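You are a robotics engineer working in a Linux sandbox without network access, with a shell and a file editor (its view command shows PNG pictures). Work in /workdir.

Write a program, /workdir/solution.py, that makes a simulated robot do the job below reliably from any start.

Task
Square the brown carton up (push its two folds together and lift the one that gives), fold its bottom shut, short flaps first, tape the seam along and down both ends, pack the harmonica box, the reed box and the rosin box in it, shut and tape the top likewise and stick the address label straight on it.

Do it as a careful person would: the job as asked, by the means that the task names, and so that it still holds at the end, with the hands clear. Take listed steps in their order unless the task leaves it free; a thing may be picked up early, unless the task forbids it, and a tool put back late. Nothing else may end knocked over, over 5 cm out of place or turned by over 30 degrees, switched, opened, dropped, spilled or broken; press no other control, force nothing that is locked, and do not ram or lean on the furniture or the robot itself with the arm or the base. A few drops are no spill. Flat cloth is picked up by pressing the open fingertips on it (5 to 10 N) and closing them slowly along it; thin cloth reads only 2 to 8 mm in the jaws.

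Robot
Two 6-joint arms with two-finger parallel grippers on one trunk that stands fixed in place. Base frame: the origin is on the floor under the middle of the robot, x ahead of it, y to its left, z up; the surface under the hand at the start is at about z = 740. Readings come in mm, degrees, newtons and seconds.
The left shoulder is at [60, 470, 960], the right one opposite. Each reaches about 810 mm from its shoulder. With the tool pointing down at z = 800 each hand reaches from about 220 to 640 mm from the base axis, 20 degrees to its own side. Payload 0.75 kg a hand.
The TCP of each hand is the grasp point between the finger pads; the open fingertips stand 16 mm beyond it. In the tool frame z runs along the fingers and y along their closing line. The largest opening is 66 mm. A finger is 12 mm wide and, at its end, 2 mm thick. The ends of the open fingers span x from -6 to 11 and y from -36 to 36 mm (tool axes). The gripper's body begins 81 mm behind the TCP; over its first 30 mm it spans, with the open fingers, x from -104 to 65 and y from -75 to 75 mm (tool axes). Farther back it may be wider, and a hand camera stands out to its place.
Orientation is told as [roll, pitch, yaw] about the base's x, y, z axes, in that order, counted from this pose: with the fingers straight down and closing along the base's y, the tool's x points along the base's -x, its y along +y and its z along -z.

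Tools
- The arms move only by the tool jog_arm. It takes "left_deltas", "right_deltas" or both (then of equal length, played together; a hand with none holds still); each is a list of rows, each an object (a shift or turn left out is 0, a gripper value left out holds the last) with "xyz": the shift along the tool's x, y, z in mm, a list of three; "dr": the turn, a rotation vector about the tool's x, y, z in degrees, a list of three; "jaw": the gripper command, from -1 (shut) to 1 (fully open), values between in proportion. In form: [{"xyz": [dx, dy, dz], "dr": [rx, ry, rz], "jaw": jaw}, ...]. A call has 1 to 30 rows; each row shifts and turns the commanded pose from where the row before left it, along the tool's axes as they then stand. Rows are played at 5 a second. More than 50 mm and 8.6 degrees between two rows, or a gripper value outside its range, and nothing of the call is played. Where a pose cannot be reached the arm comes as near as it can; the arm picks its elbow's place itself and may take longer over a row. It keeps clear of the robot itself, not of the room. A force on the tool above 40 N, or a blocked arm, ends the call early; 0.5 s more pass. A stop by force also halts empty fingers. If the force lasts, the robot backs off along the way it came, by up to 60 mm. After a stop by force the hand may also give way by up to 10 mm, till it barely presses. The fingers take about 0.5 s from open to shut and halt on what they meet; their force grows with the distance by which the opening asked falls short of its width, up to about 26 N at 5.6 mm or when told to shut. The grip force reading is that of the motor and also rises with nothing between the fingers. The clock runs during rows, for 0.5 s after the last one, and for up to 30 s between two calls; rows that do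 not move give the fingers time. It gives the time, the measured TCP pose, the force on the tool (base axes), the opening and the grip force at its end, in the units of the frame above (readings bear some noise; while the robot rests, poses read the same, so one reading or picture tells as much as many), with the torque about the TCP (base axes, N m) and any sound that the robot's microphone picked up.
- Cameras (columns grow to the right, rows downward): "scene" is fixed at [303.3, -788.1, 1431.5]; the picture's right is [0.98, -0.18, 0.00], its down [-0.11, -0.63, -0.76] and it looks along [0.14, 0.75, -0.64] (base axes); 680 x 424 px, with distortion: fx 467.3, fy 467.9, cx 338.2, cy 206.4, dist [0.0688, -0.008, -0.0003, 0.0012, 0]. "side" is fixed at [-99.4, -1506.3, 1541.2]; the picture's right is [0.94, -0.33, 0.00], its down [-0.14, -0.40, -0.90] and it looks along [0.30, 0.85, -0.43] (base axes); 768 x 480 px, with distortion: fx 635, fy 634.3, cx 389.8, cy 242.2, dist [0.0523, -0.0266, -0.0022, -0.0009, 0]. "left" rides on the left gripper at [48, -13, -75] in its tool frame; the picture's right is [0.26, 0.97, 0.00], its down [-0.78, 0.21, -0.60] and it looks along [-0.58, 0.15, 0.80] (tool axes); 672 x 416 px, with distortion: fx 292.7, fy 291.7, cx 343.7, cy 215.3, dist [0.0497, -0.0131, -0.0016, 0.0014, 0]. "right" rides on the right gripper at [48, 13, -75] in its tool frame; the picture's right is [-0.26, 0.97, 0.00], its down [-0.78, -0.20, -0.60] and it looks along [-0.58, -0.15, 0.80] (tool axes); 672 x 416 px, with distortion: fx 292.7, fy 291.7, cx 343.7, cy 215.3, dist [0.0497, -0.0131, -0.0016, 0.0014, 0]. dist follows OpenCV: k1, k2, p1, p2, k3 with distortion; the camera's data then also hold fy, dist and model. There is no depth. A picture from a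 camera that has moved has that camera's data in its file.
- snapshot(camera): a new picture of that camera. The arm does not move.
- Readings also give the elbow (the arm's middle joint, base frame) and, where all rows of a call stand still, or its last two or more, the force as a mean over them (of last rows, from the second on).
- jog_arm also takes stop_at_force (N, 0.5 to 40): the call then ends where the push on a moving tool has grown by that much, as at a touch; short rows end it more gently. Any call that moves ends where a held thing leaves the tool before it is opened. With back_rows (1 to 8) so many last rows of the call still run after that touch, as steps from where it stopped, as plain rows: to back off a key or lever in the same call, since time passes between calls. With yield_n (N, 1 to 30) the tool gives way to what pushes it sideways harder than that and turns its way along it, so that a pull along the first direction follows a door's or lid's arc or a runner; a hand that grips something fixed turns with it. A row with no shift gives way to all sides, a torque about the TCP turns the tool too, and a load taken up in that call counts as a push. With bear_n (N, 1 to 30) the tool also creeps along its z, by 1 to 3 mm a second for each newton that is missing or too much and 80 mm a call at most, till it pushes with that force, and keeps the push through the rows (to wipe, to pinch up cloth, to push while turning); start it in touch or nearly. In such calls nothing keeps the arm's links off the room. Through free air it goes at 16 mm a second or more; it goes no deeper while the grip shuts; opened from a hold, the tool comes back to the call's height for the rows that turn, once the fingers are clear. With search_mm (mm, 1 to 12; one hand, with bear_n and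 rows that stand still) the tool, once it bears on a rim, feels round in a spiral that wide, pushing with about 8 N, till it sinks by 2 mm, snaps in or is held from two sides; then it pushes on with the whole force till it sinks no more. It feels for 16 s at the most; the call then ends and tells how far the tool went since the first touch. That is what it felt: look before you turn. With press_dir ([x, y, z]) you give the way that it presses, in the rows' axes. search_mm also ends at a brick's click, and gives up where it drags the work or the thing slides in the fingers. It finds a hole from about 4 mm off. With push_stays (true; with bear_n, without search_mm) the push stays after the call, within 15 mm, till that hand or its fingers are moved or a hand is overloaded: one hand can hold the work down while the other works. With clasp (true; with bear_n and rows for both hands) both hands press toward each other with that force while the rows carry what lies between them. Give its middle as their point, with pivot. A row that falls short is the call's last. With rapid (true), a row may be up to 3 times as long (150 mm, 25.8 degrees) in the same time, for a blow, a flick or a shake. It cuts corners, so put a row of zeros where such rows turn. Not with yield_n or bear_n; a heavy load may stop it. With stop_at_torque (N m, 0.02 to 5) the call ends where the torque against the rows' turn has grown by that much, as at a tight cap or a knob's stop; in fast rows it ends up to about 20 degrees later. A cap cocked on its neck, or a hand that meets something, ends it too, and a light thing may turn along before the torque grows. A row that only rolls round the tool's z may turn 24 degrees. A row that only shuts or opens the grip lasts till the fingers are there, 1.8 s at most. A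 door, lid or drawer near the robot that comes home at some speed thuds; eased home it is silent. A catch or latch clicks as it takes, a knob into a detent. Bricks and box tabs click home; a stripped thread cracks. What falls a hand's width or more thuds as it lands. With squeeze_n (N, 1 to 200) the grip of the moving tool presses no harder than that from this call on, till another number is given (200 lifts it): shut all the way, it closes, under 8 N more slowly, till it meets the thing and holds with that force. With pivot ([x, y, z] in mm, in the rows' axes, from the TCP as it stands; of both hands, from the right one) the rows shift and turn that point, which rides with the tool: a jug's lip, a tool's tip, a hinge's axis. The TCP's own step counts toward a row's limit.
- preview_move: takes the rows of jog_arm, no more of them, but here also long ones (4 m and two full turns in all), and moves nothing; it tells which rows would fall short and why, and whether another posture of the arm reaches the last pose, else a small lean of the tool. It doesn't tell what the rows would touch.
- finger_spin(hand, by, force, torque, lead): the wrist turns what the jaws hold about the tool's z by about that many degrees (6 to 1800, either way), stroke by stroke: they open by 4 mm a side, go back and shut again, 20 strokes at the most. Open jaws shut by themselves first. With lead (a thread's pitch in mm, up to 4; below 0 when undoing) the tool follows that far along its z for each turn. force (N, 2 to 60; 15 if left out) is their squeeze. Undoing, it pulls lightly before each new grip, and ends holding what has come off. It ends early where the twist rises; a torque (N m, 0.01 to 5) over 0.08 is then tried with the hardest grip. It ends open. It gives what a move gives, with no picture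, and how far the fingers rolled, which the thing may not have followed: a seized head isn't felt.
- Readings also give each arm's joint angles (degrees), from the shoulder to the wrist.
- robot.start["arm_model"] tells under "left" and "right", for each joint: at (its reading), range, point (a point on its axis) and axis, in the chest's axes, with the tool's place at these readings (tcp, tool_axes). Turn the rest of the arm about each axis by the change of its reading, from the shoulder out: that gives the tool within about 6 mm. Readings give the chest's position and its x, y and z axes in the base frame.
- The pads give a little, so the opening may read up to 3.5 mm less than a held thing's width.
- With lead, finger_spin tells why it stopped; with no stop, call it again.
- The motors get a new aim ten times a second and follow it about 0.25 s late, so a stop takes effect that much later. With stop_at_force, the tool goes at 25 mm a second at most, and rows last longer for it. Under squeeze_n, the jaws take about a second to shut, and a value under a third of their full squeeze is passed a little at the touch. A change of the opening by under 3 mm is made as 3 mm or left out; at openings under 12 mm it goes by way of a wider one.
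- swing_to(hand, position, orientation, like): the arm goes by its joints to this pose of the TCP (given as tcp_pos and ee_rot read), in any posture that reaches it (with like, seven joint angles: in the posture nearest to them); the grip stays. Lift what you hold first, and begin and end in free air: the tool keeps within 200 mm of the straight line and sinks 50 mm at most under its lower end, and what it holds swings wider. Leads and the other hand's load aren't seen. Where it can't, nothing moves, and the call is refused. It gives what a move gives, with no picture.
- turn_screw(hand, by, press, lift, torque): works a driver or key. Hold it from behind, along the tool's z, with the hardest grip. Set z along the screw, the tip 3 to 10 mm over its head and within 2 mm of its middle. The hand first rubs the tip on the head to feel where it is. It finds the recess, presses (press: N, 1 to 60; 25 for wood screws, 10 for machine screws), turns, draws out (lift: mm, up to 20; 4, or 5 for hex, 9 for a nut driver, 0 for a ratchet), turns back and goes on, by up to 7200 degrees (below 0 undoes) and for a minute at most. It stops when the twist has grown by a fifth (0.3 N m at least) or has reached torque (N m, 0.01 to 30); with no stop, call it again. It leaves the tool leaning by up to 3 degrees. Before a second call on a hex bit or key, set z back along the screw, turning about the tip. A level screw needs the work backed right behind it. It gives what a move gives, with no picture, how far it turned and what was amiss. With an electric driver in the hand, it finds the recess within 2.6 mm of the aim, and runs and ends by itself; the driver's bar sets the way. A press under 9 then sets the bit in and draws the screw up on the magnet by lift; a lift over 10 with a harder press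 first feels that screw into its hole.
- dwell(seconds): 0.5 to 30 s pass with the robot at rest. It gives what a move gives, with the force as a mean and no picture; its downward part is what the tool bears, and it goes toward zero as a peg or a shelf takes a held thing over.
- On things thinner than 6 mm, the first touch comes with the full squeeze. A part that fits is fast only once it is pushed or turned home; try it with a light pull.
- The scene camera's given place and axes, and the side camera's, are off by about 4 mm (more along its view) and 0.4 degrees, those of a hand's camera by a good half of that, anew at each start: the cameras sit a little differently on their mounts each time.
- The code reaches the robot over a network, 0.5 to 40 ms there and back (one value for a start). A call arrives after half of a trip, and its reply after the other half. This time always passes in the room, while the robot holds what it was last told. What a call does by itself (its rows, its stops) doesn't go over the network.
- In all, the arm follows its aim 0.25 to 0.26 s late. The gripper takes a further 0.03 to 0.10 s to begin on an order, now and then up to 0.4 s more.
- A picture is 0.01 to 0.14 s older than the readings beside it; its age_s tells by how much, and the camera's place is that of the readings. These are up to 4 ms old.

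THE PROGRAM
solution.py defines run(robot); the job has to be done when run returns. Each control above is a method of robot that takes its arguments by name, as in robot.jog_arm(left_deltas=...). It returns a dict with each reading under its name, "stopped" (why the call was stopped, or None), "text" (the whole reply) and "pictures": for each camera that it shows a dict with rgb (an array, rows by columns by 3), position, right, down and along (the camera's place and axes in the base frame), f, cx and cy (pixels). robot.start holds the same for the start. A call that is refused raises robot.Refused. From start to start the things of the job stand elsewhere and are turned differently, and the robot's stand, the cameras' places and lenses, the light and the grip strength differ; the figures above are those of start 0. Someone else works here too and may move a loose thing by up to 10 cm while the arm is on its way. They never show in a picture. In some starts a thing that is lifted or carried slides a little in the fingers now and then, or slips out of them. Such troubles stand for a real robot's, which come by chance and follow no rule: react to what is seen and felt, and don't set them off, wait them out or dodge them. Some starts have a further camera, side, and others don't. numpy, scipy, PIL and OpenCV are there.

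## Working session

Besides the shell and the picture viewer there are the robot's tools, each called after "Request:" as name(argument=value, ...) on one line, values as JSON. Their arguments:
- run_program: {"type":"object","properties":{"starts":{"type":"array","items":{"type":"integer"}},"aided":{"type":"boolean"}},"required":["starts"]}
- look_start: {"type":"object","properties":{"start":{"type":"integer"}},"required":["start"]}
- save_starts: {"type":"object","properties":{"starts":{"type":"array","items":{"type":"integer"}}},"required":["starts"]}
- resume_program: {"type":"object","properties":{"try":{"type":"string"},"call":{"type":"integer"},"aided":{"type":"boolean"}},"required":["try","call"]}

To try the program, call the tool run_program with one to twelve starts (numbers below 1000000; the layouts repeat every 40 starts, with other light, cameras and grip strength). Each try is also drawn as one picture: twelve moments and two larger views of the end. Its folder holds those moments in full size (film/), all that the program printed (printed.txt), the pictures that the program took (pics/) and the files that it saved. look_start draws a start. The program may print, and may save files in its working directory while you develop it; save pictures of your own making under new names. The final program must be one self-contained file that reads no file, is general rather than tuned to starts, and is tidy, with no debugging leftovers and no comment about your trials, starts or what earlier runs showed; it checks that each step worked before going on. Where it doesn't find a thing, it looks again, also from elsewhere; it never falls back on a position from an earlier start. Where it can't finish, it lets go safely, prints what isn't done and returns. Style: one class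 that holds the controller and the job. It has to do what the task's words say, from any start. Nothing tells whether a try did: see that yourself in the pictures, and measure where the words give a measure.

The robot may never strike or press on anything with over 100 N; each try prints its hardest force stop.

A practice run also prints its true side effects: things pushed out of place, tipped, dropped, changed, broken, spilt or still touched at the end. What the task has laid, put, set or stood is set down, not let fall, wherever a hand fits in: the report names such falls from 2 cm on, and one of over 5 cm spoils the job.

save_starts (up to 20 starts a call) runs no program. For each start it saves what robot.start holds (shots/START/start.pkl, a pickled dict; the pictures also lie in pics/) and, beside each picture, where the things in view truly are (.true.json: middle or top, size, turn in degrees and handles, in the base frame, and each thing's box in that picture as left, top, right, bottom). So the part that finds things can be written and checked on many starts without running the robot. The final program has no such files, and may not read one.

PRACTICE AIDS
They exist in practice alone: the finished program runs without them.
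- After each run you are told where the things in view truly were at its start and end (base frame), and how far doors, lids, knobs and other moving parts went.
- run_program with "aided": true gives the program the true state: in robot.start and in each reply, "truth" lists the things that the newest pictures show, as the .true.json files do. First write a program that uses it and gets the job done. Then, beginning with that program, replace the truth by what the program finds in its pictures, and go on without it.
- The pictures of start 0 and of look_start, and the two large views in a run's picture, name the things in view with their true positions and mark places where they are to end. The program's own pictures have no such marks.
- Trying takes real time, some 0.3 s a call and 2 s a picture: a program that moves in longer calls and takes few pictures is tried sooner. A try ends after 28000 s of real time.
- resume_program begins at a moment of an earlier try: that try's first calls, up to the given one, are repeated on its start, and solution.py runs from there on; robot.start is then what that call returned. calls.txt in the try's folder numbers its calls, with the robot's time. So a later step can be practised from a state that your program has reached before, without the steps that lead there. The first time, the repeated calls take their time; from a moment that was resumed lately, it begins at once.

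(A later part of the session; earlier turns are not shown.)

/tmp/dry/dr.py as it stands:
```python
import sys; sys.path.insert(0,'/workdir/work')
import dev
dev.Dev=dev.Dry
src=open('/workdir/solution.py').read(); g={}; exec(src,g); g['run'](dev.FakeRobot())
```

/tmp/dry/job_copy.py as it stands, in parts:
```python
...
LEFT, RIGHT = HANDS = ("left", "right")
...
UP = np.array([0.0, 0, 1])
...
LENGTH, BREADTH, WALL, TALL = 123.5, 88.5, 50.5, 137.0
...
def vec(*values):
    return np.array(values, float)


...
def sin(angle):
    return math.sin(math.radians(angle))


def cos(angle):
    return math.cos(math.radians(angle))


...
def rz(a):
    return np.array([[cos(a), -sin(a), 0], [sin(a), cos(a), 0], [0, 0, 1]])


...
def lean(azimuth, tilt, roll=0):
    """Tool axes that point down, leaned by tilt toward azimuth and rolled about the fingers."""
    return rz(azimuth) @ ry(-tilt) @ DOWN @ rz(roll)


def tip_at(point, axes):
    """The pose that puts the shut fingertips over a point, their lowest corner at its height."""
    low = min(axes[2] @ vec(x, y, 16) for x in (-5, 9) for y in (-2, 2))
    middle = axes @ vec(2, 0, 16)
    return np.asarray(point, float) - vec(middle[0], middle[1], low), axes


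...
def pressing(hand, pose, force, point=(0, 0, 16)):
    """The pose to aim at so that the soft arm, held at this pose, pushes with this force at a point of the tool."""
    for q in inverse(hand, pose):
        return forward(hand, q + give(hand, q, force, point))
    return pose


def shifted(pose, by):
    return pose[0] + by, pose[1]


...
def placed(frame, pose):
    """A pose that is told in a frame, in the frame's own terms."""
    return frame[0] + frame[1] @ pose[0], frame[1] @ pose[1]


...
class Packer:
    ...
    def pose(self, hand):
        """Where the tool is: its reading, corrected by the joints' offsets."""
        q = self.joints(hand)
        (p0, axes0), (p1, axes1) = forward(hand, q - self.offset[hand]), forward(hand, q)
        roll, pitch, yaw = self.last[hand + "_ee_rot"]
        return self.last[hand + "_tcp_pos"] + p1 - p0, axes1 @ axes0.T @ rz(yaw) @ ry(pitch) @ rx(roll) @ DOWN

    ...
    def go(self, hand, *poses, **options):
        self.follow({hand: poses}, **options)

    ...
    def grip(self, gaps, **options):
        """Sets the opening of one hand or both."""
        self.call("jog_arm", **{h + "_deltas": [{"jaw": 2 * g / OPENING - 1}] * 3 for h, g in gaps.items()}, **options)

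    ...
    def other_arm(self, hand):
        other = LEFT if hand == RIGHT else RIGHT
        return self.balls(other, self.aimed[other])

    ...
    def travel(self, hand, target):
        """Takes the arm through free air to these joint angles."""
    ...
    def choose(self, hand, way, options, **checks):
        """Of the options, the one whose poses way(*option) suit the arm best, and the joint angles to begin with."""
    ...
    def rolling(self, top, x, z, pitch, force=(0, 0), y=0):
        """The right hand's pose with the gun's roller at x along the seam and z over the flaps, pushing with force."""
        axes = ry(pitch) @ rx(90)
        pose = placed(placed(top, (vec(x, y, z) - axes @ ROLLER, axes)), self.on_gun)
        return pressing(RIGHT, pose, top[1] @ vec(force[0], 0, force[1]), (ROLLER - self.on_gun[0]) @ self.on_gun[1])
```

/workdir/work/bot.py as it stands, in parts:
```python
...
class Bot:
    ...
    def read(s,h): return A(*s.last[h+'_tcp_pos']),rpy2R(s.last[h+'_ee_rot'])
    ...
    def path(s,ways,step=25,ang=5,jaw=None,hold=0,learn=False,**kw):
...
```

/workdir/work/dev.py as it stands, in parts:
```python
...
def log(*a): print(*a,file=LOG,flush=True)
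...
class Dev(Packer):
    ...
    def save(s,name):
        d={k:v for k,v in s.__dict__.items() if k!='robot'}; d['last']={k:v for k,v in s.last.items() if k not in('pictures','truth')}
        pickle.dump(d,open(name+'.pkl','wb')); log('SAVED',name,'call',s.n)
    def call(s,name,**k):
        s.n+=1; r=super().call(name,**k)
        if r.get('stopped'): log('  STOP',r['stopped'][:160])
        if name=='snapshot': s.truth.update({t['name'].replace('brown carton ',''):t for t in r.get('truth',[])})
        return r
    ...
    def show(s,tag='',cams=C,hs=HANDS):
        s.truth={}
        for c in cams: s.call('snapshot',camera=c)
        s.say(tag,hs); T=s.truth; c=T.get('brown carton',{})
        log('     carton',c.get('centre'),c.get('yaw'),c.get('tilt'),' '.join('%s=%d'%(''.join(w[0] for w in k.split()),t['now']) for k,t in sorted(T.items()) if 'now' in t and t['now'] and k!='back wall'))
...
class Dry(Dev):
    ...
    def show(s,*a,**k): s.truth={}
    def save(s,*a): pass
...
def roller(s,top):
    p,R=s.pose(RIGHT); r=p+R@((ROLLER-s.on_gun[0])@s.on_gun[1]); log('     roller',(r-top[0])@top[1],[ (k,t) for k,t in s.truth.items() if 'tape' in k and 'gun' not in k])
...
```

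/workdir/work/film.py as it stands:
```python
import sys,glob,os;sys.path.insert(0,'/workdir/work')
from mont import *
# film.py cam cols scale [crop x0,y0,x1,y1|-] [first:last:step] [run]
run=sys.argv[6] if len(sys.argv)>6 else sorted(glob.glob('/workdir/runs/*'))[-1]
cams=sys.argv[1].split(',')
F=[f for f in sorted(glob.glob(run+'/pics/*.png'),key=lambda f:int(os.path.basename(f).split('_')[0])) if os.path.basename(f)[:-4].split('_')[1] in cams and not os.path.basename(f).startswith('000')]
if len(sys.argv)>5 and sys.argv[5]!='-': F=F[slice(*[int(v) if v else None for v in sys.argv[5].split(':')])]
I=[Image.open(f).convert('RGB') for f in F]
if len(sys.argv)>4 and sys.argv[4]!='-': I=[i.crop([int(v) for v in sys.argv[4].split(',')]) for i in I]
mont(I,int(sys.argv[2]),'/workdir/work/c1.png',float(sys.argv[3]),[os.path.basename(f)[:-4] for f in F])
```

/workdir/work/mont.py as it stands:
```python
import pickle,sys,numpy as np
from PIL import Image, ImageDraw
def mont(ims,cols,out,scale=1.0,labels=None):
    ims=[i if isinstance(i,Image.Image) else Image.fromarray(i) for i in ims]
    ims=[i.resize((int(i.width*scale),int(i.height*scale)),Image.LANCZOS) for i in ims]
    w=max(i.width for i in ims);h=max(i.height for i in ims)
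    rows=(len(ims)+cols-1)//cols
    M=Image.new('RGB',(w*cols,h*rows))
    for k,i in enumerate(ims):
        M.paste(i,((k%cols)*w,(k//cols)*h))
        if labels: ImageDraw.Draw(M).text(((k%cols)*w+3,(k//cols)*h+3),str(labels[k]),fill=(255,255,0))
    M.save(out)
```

```bash
cd /workdir; work/lg
```

```text
[ 351. -129.  927.]
   both choose (35, 0) (25, 0) score 21
near #175 t=327 L p[ 322  -51 1043] e[4.9 1.6 0.5] F[-2  5 -2] g65.9 R p[ 366 -202  948] e[1.9 3.7 6.8] F[2 4 8] g0.0
     carton [290.0, -170.0, 876.0] -56.0 90 bbf=37 btf=2 fbf=87 ftf=0 lbf=89 lw=89 rbf=89 rw=89
both #179 t=333 L p[308 -59 945] e[  7.  -10.1  38. ] F[ 3 -4 21] g65.9 R p[ 365 -203  946] e[0.6 2.6 5.3] F[1 1 6] g0.0
     carton [289.0, -171.0, 876.0] -56.0 90 bbf=90 fbf=90 ftf=1 lbf=90 lw=89 rbf=90 rw=89
held #182 t=334 L p[308 -59 945] e[  6.5 -10.4  37.9] F[ 3 -5 22] g65.9 R p[ 363 -206 1001] e[-0.6  0.   0.4] F[ 0  1 -4] g0.0
     carton [288.0, -172.0, 876.0] -56.0 90 bbf=90 btf=0 fbf=90 ftf=2 lbf=90 lw=89 rbf=90 rw=89
[ 360. -123.  927.]
   right chooses () score 19
at gun #191 t=350 L p[308 -59 945] e[  6.7 -10.2  38. ] F[ 2 -2 21] g65.9 R p[ 378 -606  764] e[-2.7  2.5 -1.6] F[ 1  0 -1] g49.8
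     carton [288.0, -172.0, 876.0] -56.0 90 bbf=90 btf=0 fbf=90 ftf=2 lbf=90 lw=89 rbf=90
lifted #195 t=355 L p[308 -59 945] e[  6.7 -10.1  38. ] F[ 2 -2 21] g65.9 R p[ 378 -610  916] e[-1.3 -0.8  0.2] F[ 1  0 -9] g21.8
     carton [288.0, -172.0, 876.0] -56.0 90 bbf=90 btf=0 fbf=90 ftf=2 lbf=90 lw=89 rbf=90
   right chooses () score 9
ready #200 t=371 L p[308 -59 945] e[  6.6 -10.1  38. ] F[ 3 -1 21] g65.9 R p[ 473 -285 1062] e[ 0.5 -0.4  2.6] F[-6 -1 -5] g21.8
     carton [288.0, -172.0, 876.0] -56.0 90 bbf=90 fbf=90 ftf=2 lbf=90 lw=89 rbf=90 rw=89
   on_gun [-38.5 -16.2  -6.1] [0.4 2.7 0.3] roller moved in tool [-2.3  0.1  4.6]
near #204 t=373 L p[308 -59 945] e[  6.6 -10.1  38. ] F[ 2 -2 21] g65.9 R p[ 467 -271 1061] e[ 0.6 -0.7  1. ] F[-4 -2 -4] g21.8
     carton [288.0, -172.0, 876.0] -56.0 90 bbf=90 fbf=90 ftf=2 lbf=90 lw=89 rbf=90 rw=89
     roller [155.7   0.5 -47.5] []
SAVED s7 call 204
on #208 t=376 L p[308 -59 945] e[  6.5 -10.1  38. ] F[ 1 -1 22] g65.9 R p[ 454 -252 1061] e[  7.8 -13.    1.9] F[ 9 -2 -4] g22.1
     carton [288.0, -172.0, 876.0] -56.0 90 bbf=90 fbf=90 ftf=2 lbf=90 lw=89 rbf=90 rw=89
     roller [130.1  -0.2 -46.9] []
up #212 t=377 L p[308 -59 945] e[  6.5 -10.1  38. ] F[ 1 -2 21] g65.9 R p[ 453 -250 1087] e[  6.6 -11.   -0.3] F[ 5 -4 -9] g22.3
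     carton [288.0, -172.0, 876.0] -56.0 90 bbf=90 btf=0 fbf=90 ftf=2 lbf=90 lw=89 rbf=90
     roller [127.6  -0.6 -20.9] []
corner #216 t=381 L p[308 -59 945] e[  6.4 -10.1  38. ] F[ 2 -1 19] g65.9 R p[ 429 -215 1108] e[ 3.3 -3.8  3. ] F[-2 -6 -6] g22.3
     carton [288.0, -172.0, 876.0] -56.0 90 bbf=90 btf=0 fbf=90 ftf=2 lbf=90 lw=89 rbf=90
     roller [127.2  -7.9  -1.3] []
top #220 t=383 L p[308 -59 945] e[  6.5 -10.   38. ] F[ 2  0 21] g65.9 R p[ 408 -182 1113] e[ 12.7 -15.4   8.2] F[  2 -10  -3] g23.1
     carton [288.0, -172.0, 876.0] -56.0 90 bbf=90 btf=0 fbf=90 ftf=2 lbf=90 lw=89 rbf=90
     roller [107.4  -4.5   5.7] []
top #224 t=385 L p[308 -59 945] e[  6.5 -10.1  38. ] F[ 1 -2 21] g65.9 R p[ 372 -126 1120] e[ 4.3 -1.8 15.3] F[-1 -6  1] g23.1
     carton [288.0, -172.0, 876.0] -56.0 90 bbf=90 btf=0 fbf=90 ftf=2 lbf=90 lw=89 rbf=90
     roller [35.9  0.3 12. ] []
top #228 t=386 L p[308 -59 945] e[  6.5 -10.1  37.9] F[ 1 -2 20] g65.9 R p[ 355 -102 1121] e[ 4.6 -2.5 15.9] F[-1 -6  2] g22.9
     carton [288.0, -172.0, 876.0] -56.0 90 bbf=90 btf=0 fbf=90 ftf=2 lbf=90 lw=89 rbf=90
     roller [ 5.8  1.  12.4] []
SAVED s8 call 228
```

```bash
cd /workdir; python3 work/film.py scene 3 1.6 290,60,560,330 -7: ; cp work/c1.png work/c2.png; python3 work/film.py left 3 0.8 - -; cp work/c1.png work/c3.png; python3 work/film.py side 3 2 330,60,560,260 -6:
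```

```text
(no output)
```

View /workdir/work/c1.png

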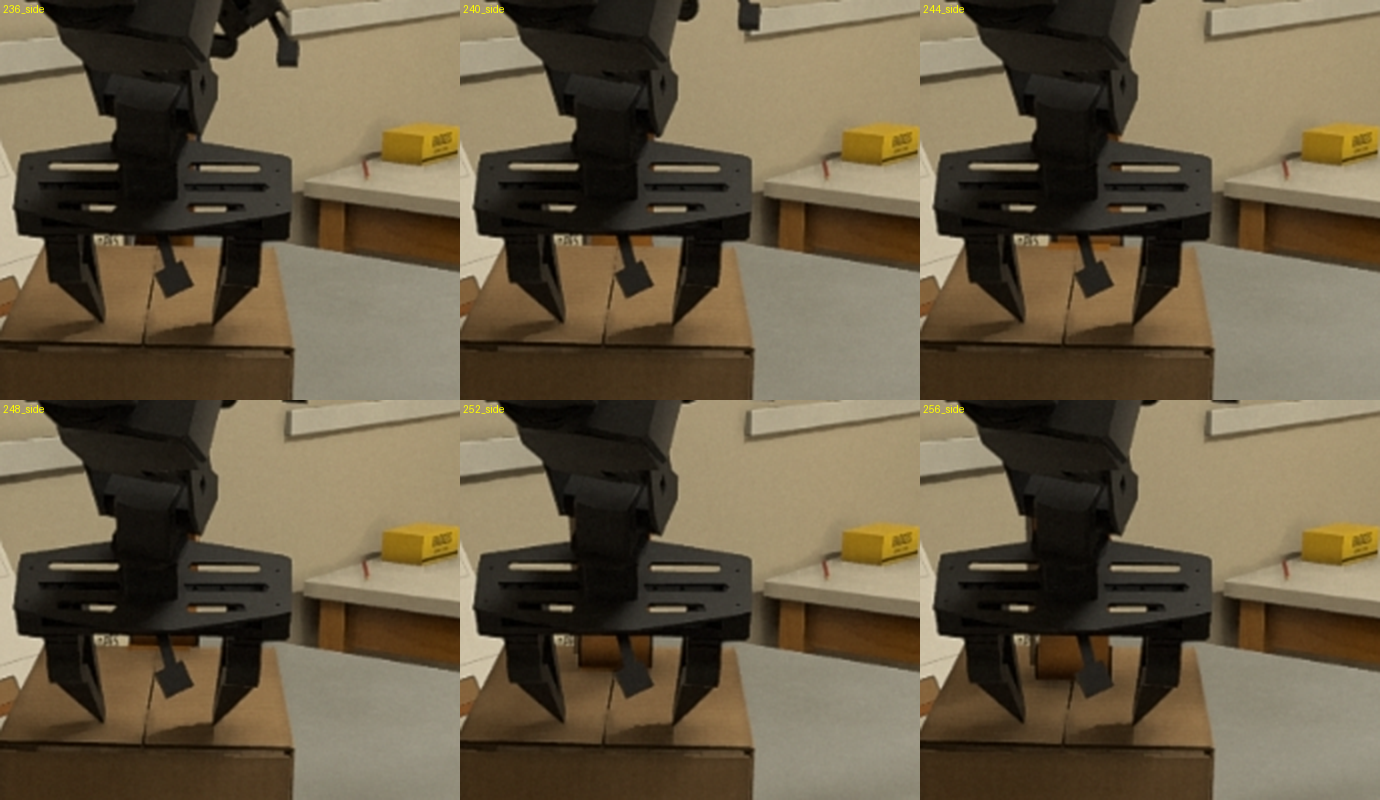

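View /workdir/work/c3.png

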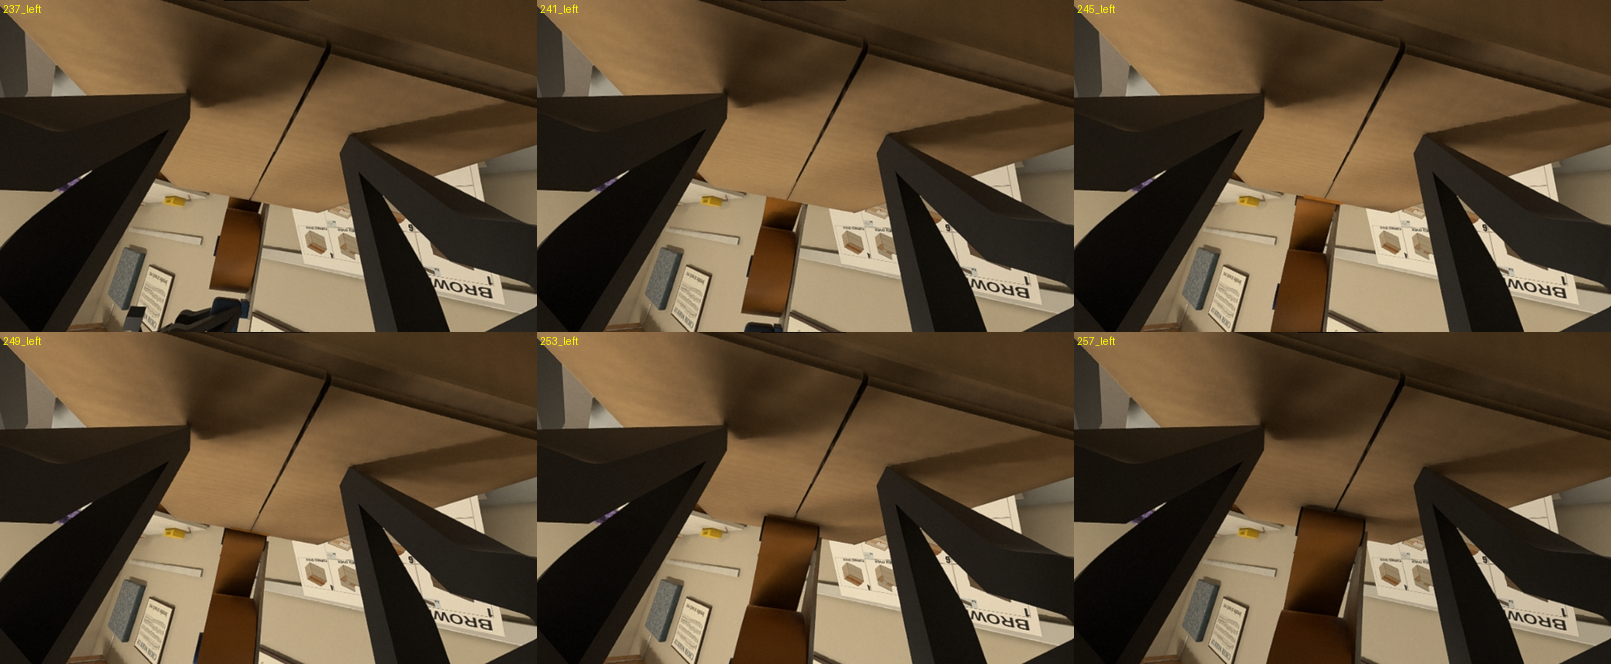

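View /workdir/work/c2.png

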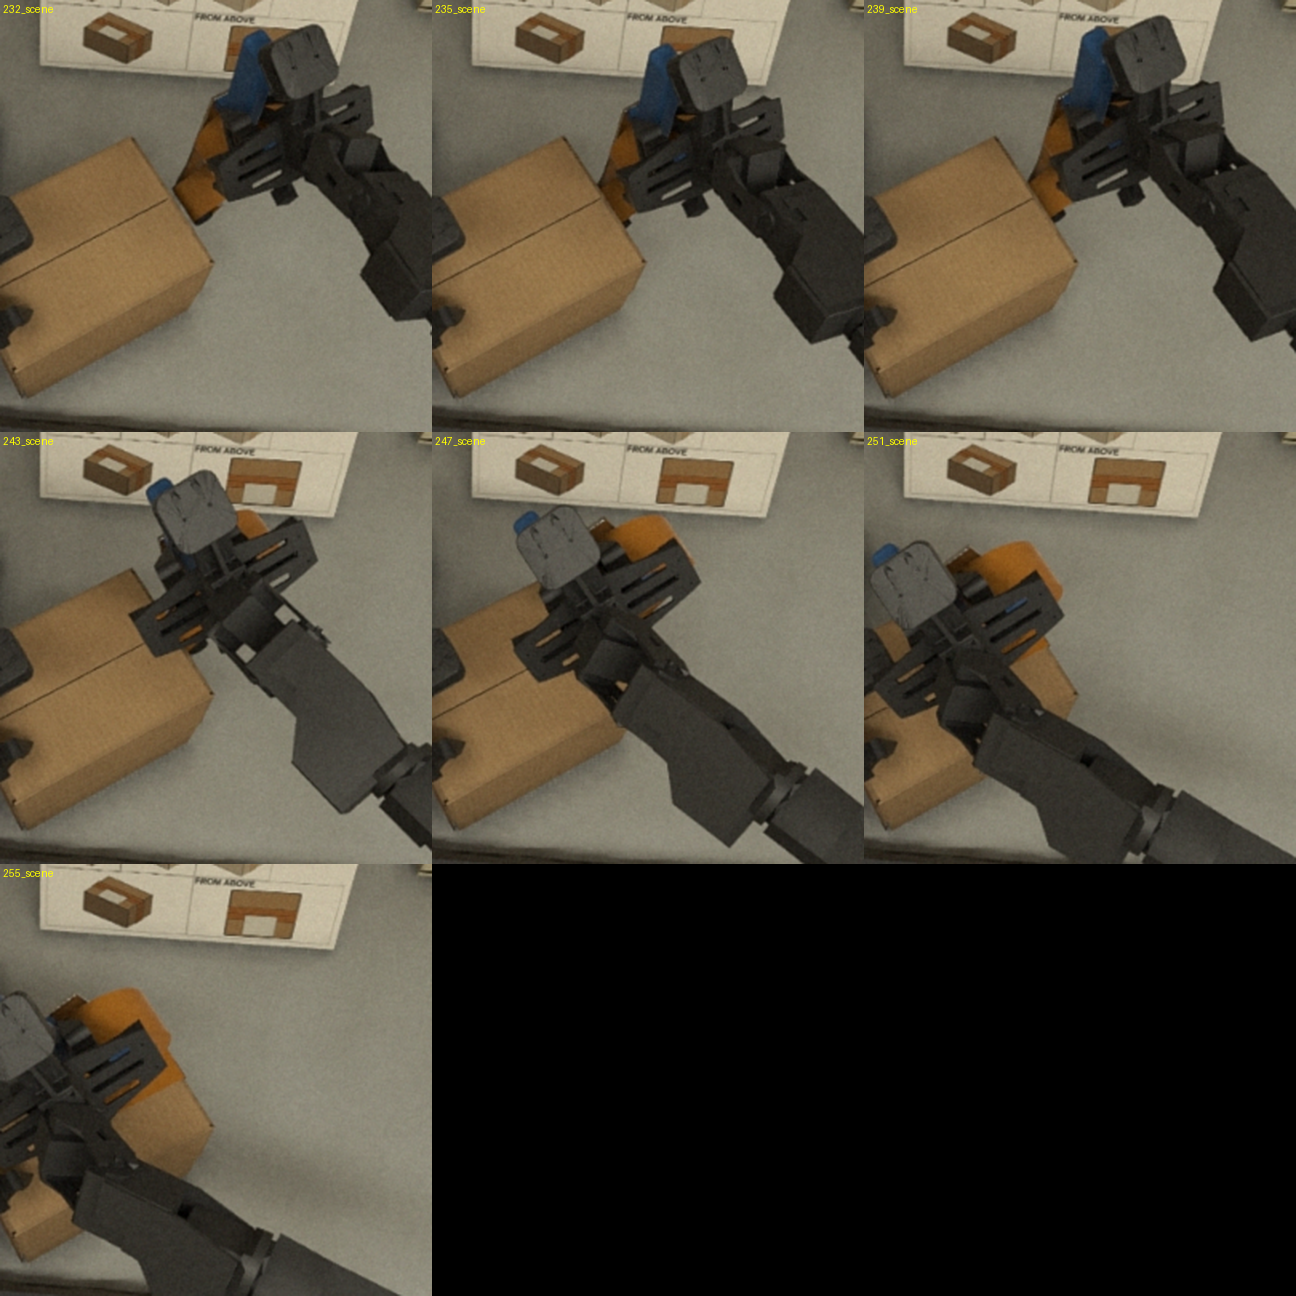

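View /workdir/runs/045_start1/film.png

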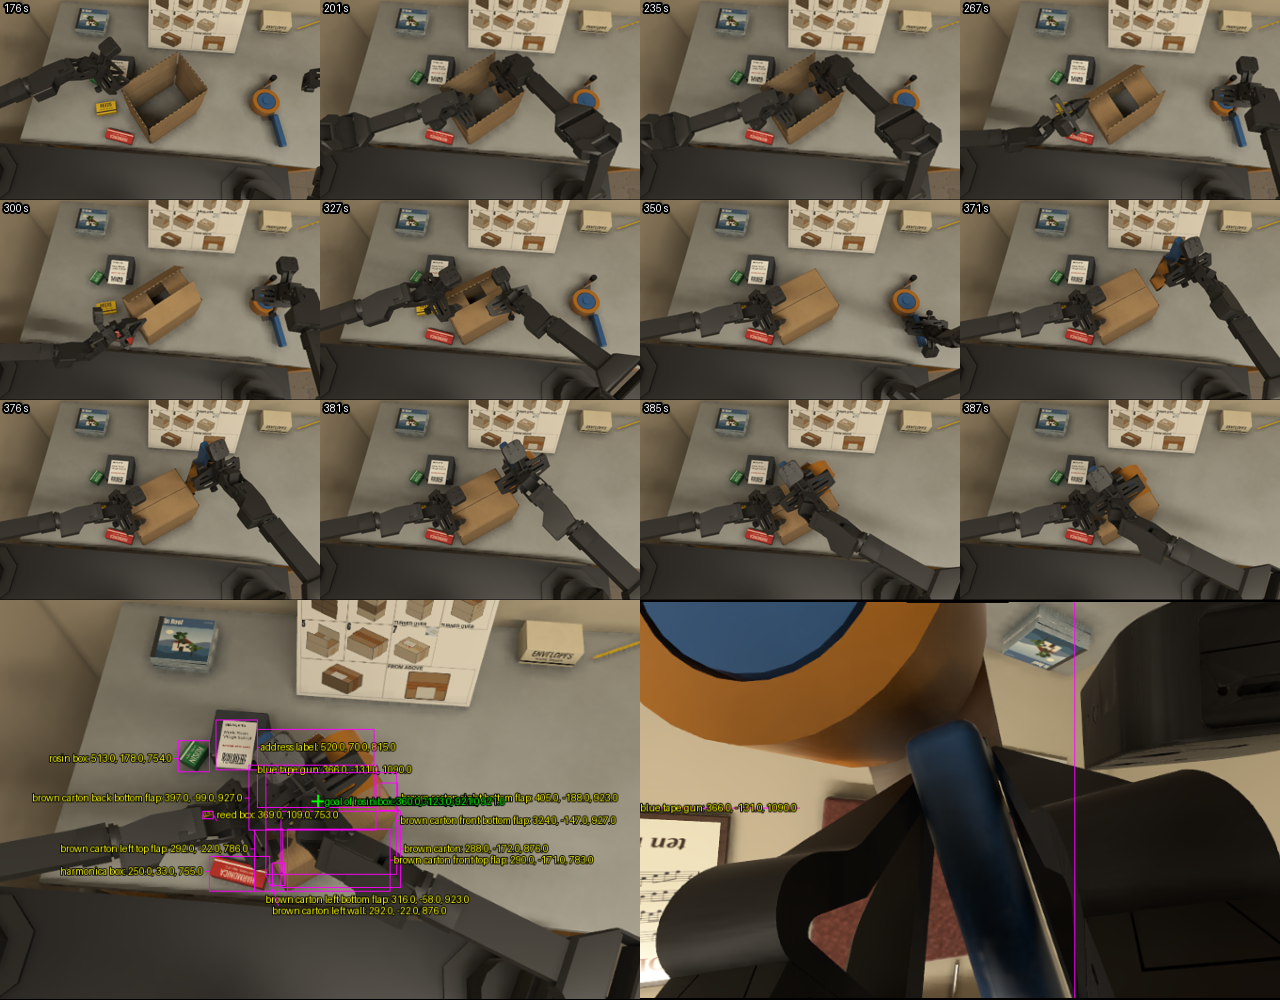

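```bash
cd /workdir
python3 - <<'E'
p='work/dev.py'; s=open(p).read()
s=s.replace("        if name=='snapshot': s.truth","""        for ln in r.get('text','').splitlines():
            if any(w in ln.lower() for w in ('sound','heard','microphone')): log('  SOUND',ln[:200])
        if name=='snapshot': s.truth""")
open(p,'w').write(s)
E
cat > solution.py <<'E'
import sys; sys.path.insert(0,'/workdir/work')
from dev import *
def run(robot):
    b=Dev(robot,'045/s8')
    top=(vec(360,-123,927),rz(-56))
    r=lambda *a,**k: b.rolling(top,*a,**k)
    E=LENGTH+12
    A=('scene','side')
    b.go(LEFT,shifted(b.pose(LEFT),3*UP),step=8); b.go(LEFT,shifted(b.pose(LEFT),15*UP),step=6); b.show('lifted')
    b.go(LEFT,placed(top,tip_at((-130,30,60),lean(-10,45,0))))
    b.grip({LEFT:0})
    def side(az,tilt,roll,h,back=0): return placed(top,tip_at((-10,60+back,2+h),lean(az,tilt,roll)))
    o,q=b.choose(LEFT,lambda *o:[side(*o,30,15),side(*o,0)],itertools.product((-45,-60,-75),(50,60),(0,180)),ignore=('carton',),other=b.other_arm(LEFT))
    b.travel(LEFT,q)
    b.go(LEFT,side(*o,0),pressing(LEFT,side(*o,0),-12*UP),step=6); b.show('side')
    b.go(RIGHT,r(-60,14,60,(0,-8)),r(-LENGTH+4,14,45,(0,-8)),step=8); b.show('end'); b.roller(top)
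    b.go(RIGHT,*[r(-LENGTH+2-12*sin(a),2+12*cos(a),45-a/7,(5*sin(a),-8*cos(a))) for a in (30,60,90)],step=5); b.show('corner',A); b.roller(top)
    b.go(RIGHT,r(-E,-60,32,(5,0)),step=6); b.show('down',A); b.roller(top)
    b.save('s9')
    for th in (42,52,62,72):
        b.go(RIGHT,r(-E-max(0,th-42)*0.45,-60,th,(5,0)),step=6); b.show('cut %d'%th,A); b.roller(top)
    b.go(RIGHT,r(-E-50,-60,72),step=6); b.show('off',A); b.roller(top)
    b.go(RIGHT,r(-E-70,40,72),step=10); b.show('off',A); b.roller(top)
    b.go(LEFT,side(*o,60,15),step=10); b.show('free')
    b.save('s10')
E
cd /tmp/dry; python3 dr.py
```

```text
   left chooses (-45, 60, 0) score 30
```

Request:
resume_program(try="045_start1", call=228, aided=true)

```text
start 1: the program ran to its end; ended at 435 s after 41 calls; force stops 0; side effects: post gun is still touched; picture: runs/046_start1/film.png
truly, at the start (base frame, mm): brown carton middle [390.0, -165.0, 742.0], turned -90.0 degrees; harmonica box middle [274.0, 33.0, 755.0], turned 102.0 degrees; brown carton inside top [345.0, -165.0, 828.0], turned -90.0 degrees; reed box middle [369.0, 109.0, 753.0], turned -75.0 degrees; rosin box middle [513.0, 178.0, 754.0], turned 156.0 degrees; address label middle [520.0, 70.0, 815.0], turned -90.0 degrees; brown carton back wall middle [390.0, -335.0, 752.0], turned to 178.0 degrees (shut 90.0, open 0.0); brown carton back top flap middle [484.0, -335.0, 752.0], turned to 0.0 degrees (shut 90.0, open 0.0); brown carton front top flap middle [484.0, -165.0, 742.0], turned to 0.0 degrees (shut 90.0, open 0.0); brown carton left wall middle [390.0, -130.0, 749.0], turned to 2.0 degrees (shut 90.0, open 0.0); brown carton left top flap middle [480.0, -130.0, 749.0], turned to 0.0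 degrees (shut 90.0, open 0.0); brown carton back bottom flap middle [296.0, -335.0, 752.0], turned to 0.0 degrees (shut 90.0, open 0.0); brown carton front bottom flap middle [296.0, -165.0, 742.0], turned to 0.0 degrees (shut 90.0, open 0.0); brown carton left bottom flap middle [300.0, -130.0, 749.0], turned to 0.0 degrees (shut 90.0, open 0.0); label feeder middle [546.0, 70.0, 777.0], turned -90.0 degrees; blue tape gun middle [414.0, -586.0, 769.0], turned 10.0 degrees
truly, at the end (base frame, mm): brown carton middle [289.0, -171.0, 876.0], turned -56.0 degrees; harmonica box middle [250.0, 33.0, 755.0], turned 81.0 degrees; brown carton inside top [361.0, -123.0, 921.0], turned -56.0 degrees; reed box middle [369.0, 109.0, 753.0], turned -75.0 degrees; rosin box middle [513.0, 178.0, 754.0], turned 156.0 degrees; address label middle [520.0, 70.0, 815.0], turned -90.0 degrees; blue tape gun middle [244.0, 42.0, 1114.0], turned -54.0 degrees; brown carton back bottom flap middle [398.0, -99.0, 927.0], turned to 90.3 degrees (shut 90.0, open 0.0); brown carton back wall middle [433.0, -75.0, 876.0], turned to 90.4 degrees (shut 90.0, open 0.0); brown carton left bottom flap middle [317.0, -58.0, 923.0], turned to 90.6 degrees (shut 90.0, open 0.0); brown carton front bottom flap middle [325.0, -147.0, 927.0], turned to 90.2 degrees (shut 90.0, open 0.0); brown carton right bottom flap middle [405.0, -188.0, 923.0], turned to 90.9 degrees (shut 90.0, open 0.0); brown carton left wall middle [293.0, -22.0, 876.0], turned to 89.6 degrees (shut 90.0, open 0.0); brown carton right wall middle [429.0, -224.0, 876.0], turned to 89.6 degrees (shut 90.0, open 0.0); brown carton back top flap middle [433.0, -75.0, 783.0], turned to 1.1 degrees (shut 90.0, open 0.0); brown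 carton left top flap middle [293.0, -22.0, 787.0], turned to -0.0 degrees (shut 90.0, open 0.0)
truly, parts that move: brown carton back wall turns from 90 (shut) to 0 (open) degrees: 178 at the start, 90.4 to 178 on the way, 90.4 at the end; brown carton back top flap turns from 90 (shut) to 0 (open) degrees: 0 at the start, 0 to 8.6 on the way, 1.1 at the end; brown carton front top flap turns from 90 (shut) to 0 (open) degrees: 0 at the start, -1.3 to 2.3 on the way, 2.3 at the end; brown carton left wall turns from 90 (shut) to 0 (open) degrees: 2 at the start, 2 to 89.6 on the way, 89.6 at the end; brown carton left top flap turns from 90 (shut) to 0 (open) degrees: 0 at the start, 0 to 0 on the way, -0 at the end; brown carton back bottom flap turns from 90 (shut) to 0 (open) degrees: 0 at the start, 0 to 90.3 on the way, 90.3 at the end; brown carton front bottom flap turns from 90 (shut) to 0 (open) degrees: 0 at the start, 0 to 90.3 on the way, 90.2 at the end; brown carton left bottom flap turns from 90 (shut) to 0 (open) degrees: 0 at the start, 0 to 90.7 on the way, 90.6 at the end
```

```bash
cd /workdir; work/lg; python3 work/film.py scene 4 1.4 200,90,480,330 - ; cp work/c1.png work/c2.png; python3 work/film.py side 4 1.3 300,80,600,400 -
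```

```text
lifted #232 t=390 L p[307 -59 957] e[-0.4  0.7 -4.3] F[ 1  0 -4] g65.9 R p[ 355 -102 1121] e[ 4.4 -2.1 16. ] F[ 0 -4  2] g22.9
     carton [288.0, -172.0, 876.0] -56.0 90 bbf=90 btf=0 fbf=90 ftf=2 lbf=90 lw=89 rbf=90
   left chooses (-45, 60, 0) score 30
  SOUND heard: rip
side #239 t=408 L p[404 -69 943] e[ 2.4 -6.6 37. ] F[-2  2 19] g0.0 R p[ 355 -100 1121] e[ 4.  -0.7 16.1] F[ 0 -4  2] g22.9
     carton [288.0, -172.0, 876.0] -56.0 90 bbf=90 btf=0 fbf=90 lbf=90 lw=89 rbf=90 rw=89
  SOUND heard: rip, rip, rip
end #242 t=414 L p[403 -69 943] e[ 1.4 -7.  37.1] F[-2  3 18] g0.0 R p[ 241   65 1086] e[ 3.  -1.9 12.2] F[  1 -11  -3] g22.7
     carton [288.0, -172.0, 876.0] -56.0 90 bbf=90 btf=0 fbf=90 lbf=90 lw=89 rbf=90 rw=89
     roller [-121.9   -1.3    6.2] []
corner #245 t=417 L p[403 -69 943] e[ 1.3 -7.1 37.1] F[-3  3 18] g0.0 R p[ 234   95 1062] e[ 1.  -1.5  9.8] F[  1 -16  -4] g21.8
     carton [288.0, -172.0, 876.0] -56.0 90 bbf=90 btf=0 fbf=90 lbf=90 lw=89 rbf=90 rw=89
     roller [-115.1    6.3   12.7] []
  SOUND heard: rip, rip
down #248 t=420 L p[403 -69 943] e[ 1.2 -7.3 37. ] F[-2  1 18] g0.0 R p[ 233   98 1018] e[ 1.3  0.2 29.5] F[ 0  2 11] g26.0
     carton [288.0, -172.0, 876.0] -56.0 90 bbf=90 btf=0 fbf=90 lbf=90 lw=89 rbf=90 rw=89
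     roller [-111.5   14.1  -23.5] []
SAVED s9 call 248
  SOUND heard: rip
cut 42 #251 t=421 L p[403 -69 943] e[ 1.2 -7.3 37. ] F[-3  1 18] g0.0 R p[ 243   80 1039] e[-1.8  2.2 28.6] F[-2 11 11] g27.1
     carton [288.0, -172.0, 876.0] -56.0 90 bbf=90 btf=0 fbf=90 lbf=90 lw=89 rbf=90 rw=89
     roller [-111.    14.9  -24.2] []
cut 52 #254 t=423 L p[403 -69 943] e[ 1.1 -7.4 37. ] F[-2  1 18] g0.0 R p[ 256   61 1061] e[-0.8  2.6 33.5] F[-2  9 13] g27.9
     carton [288.0, -172.0, 876.0] -56.0 90 bbf=90 btf=0 fbf=90 lbf=90 lw=89 rbf=90 rw=89
     roller [-113.6   19.2  -21.5] []
cut 62 #257 t=425 L p[403 -70 943] e[ 1.1 -7.5 36.9] F[-2  2 17] g0.0 R p[ 270   39 1083] e[-0.7  2.  43.7] F[-2  6 17] g27.9
     carton [290.0, -170.0, 876.0] -56.0 90 bbf=90 btf=2 fbf=90 lbf=90 lw=89 rbf=90 rw=89
     roller [-116.2   22.7  -13.6] []
cut 72 #260 t=426 L p[403 -70 943] e[ 1.  -7.6 36.3] F[-3  3 17] g0.0 R p[ 287   17 1100] e[ 2.7  2.3 54.3] F[-1  5 22] g28.1
     carton [298.0, -165.0, 876.0] -56.0 90 bbf=90 btf=8 fbf=90 lbf=90 lw=89 rbf=90 rw=89
     roller [-118.6   31.9   -5.4] []
  SOUND heard: rip
off #263 t=429 L p[403 -70 943] e[ 1.  -7.7 36.3] F[-4  4 17] g0.0 R p[ 269   48 1100] e[20.8 -5.6 51.1] F[ 3 -6 17] g29.4
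     carton [298.0, -165.0, 876.0] -56.0 90 bbf=90 btf=8 fbf=90 lbf=90 lw=89 rbf=90 rw=89
     roller [-159.3   34.2   -6.8] []
  SOUND heard: rip, snap
off #266 t=432 L p[403 -70 943] e[ 1.  -8.1 37. ] F[-3  3 18] g0.0 R p[ 238   68 1153] e[ 1.4 -2.6  4.3] F[  0 -12 -10] g22.3
     carton [289.0, -171.0, 876.0] -56.0 90 bbf=90 btf=1 fbf=90 lbf=90 lw=89 rbf=90 rw=89
     roller [-204.6    1.6   44. ] []
free #269 t=435 L p[419 -59 997] e[-0.3  1.3 -7.5] F[ 0  0 -4] g0.0 R p[ 238   68 1153] e[ 1.1 -2.2  4.7] F[  0 -11  -8] g22.3
     carton [289.0, -171.0, 876.0] -56.0 90 bbf=90 btf=1 fbf=90 lbf=90 lw=89 rbf=90 rw=89
SAVED s10 call 269
```

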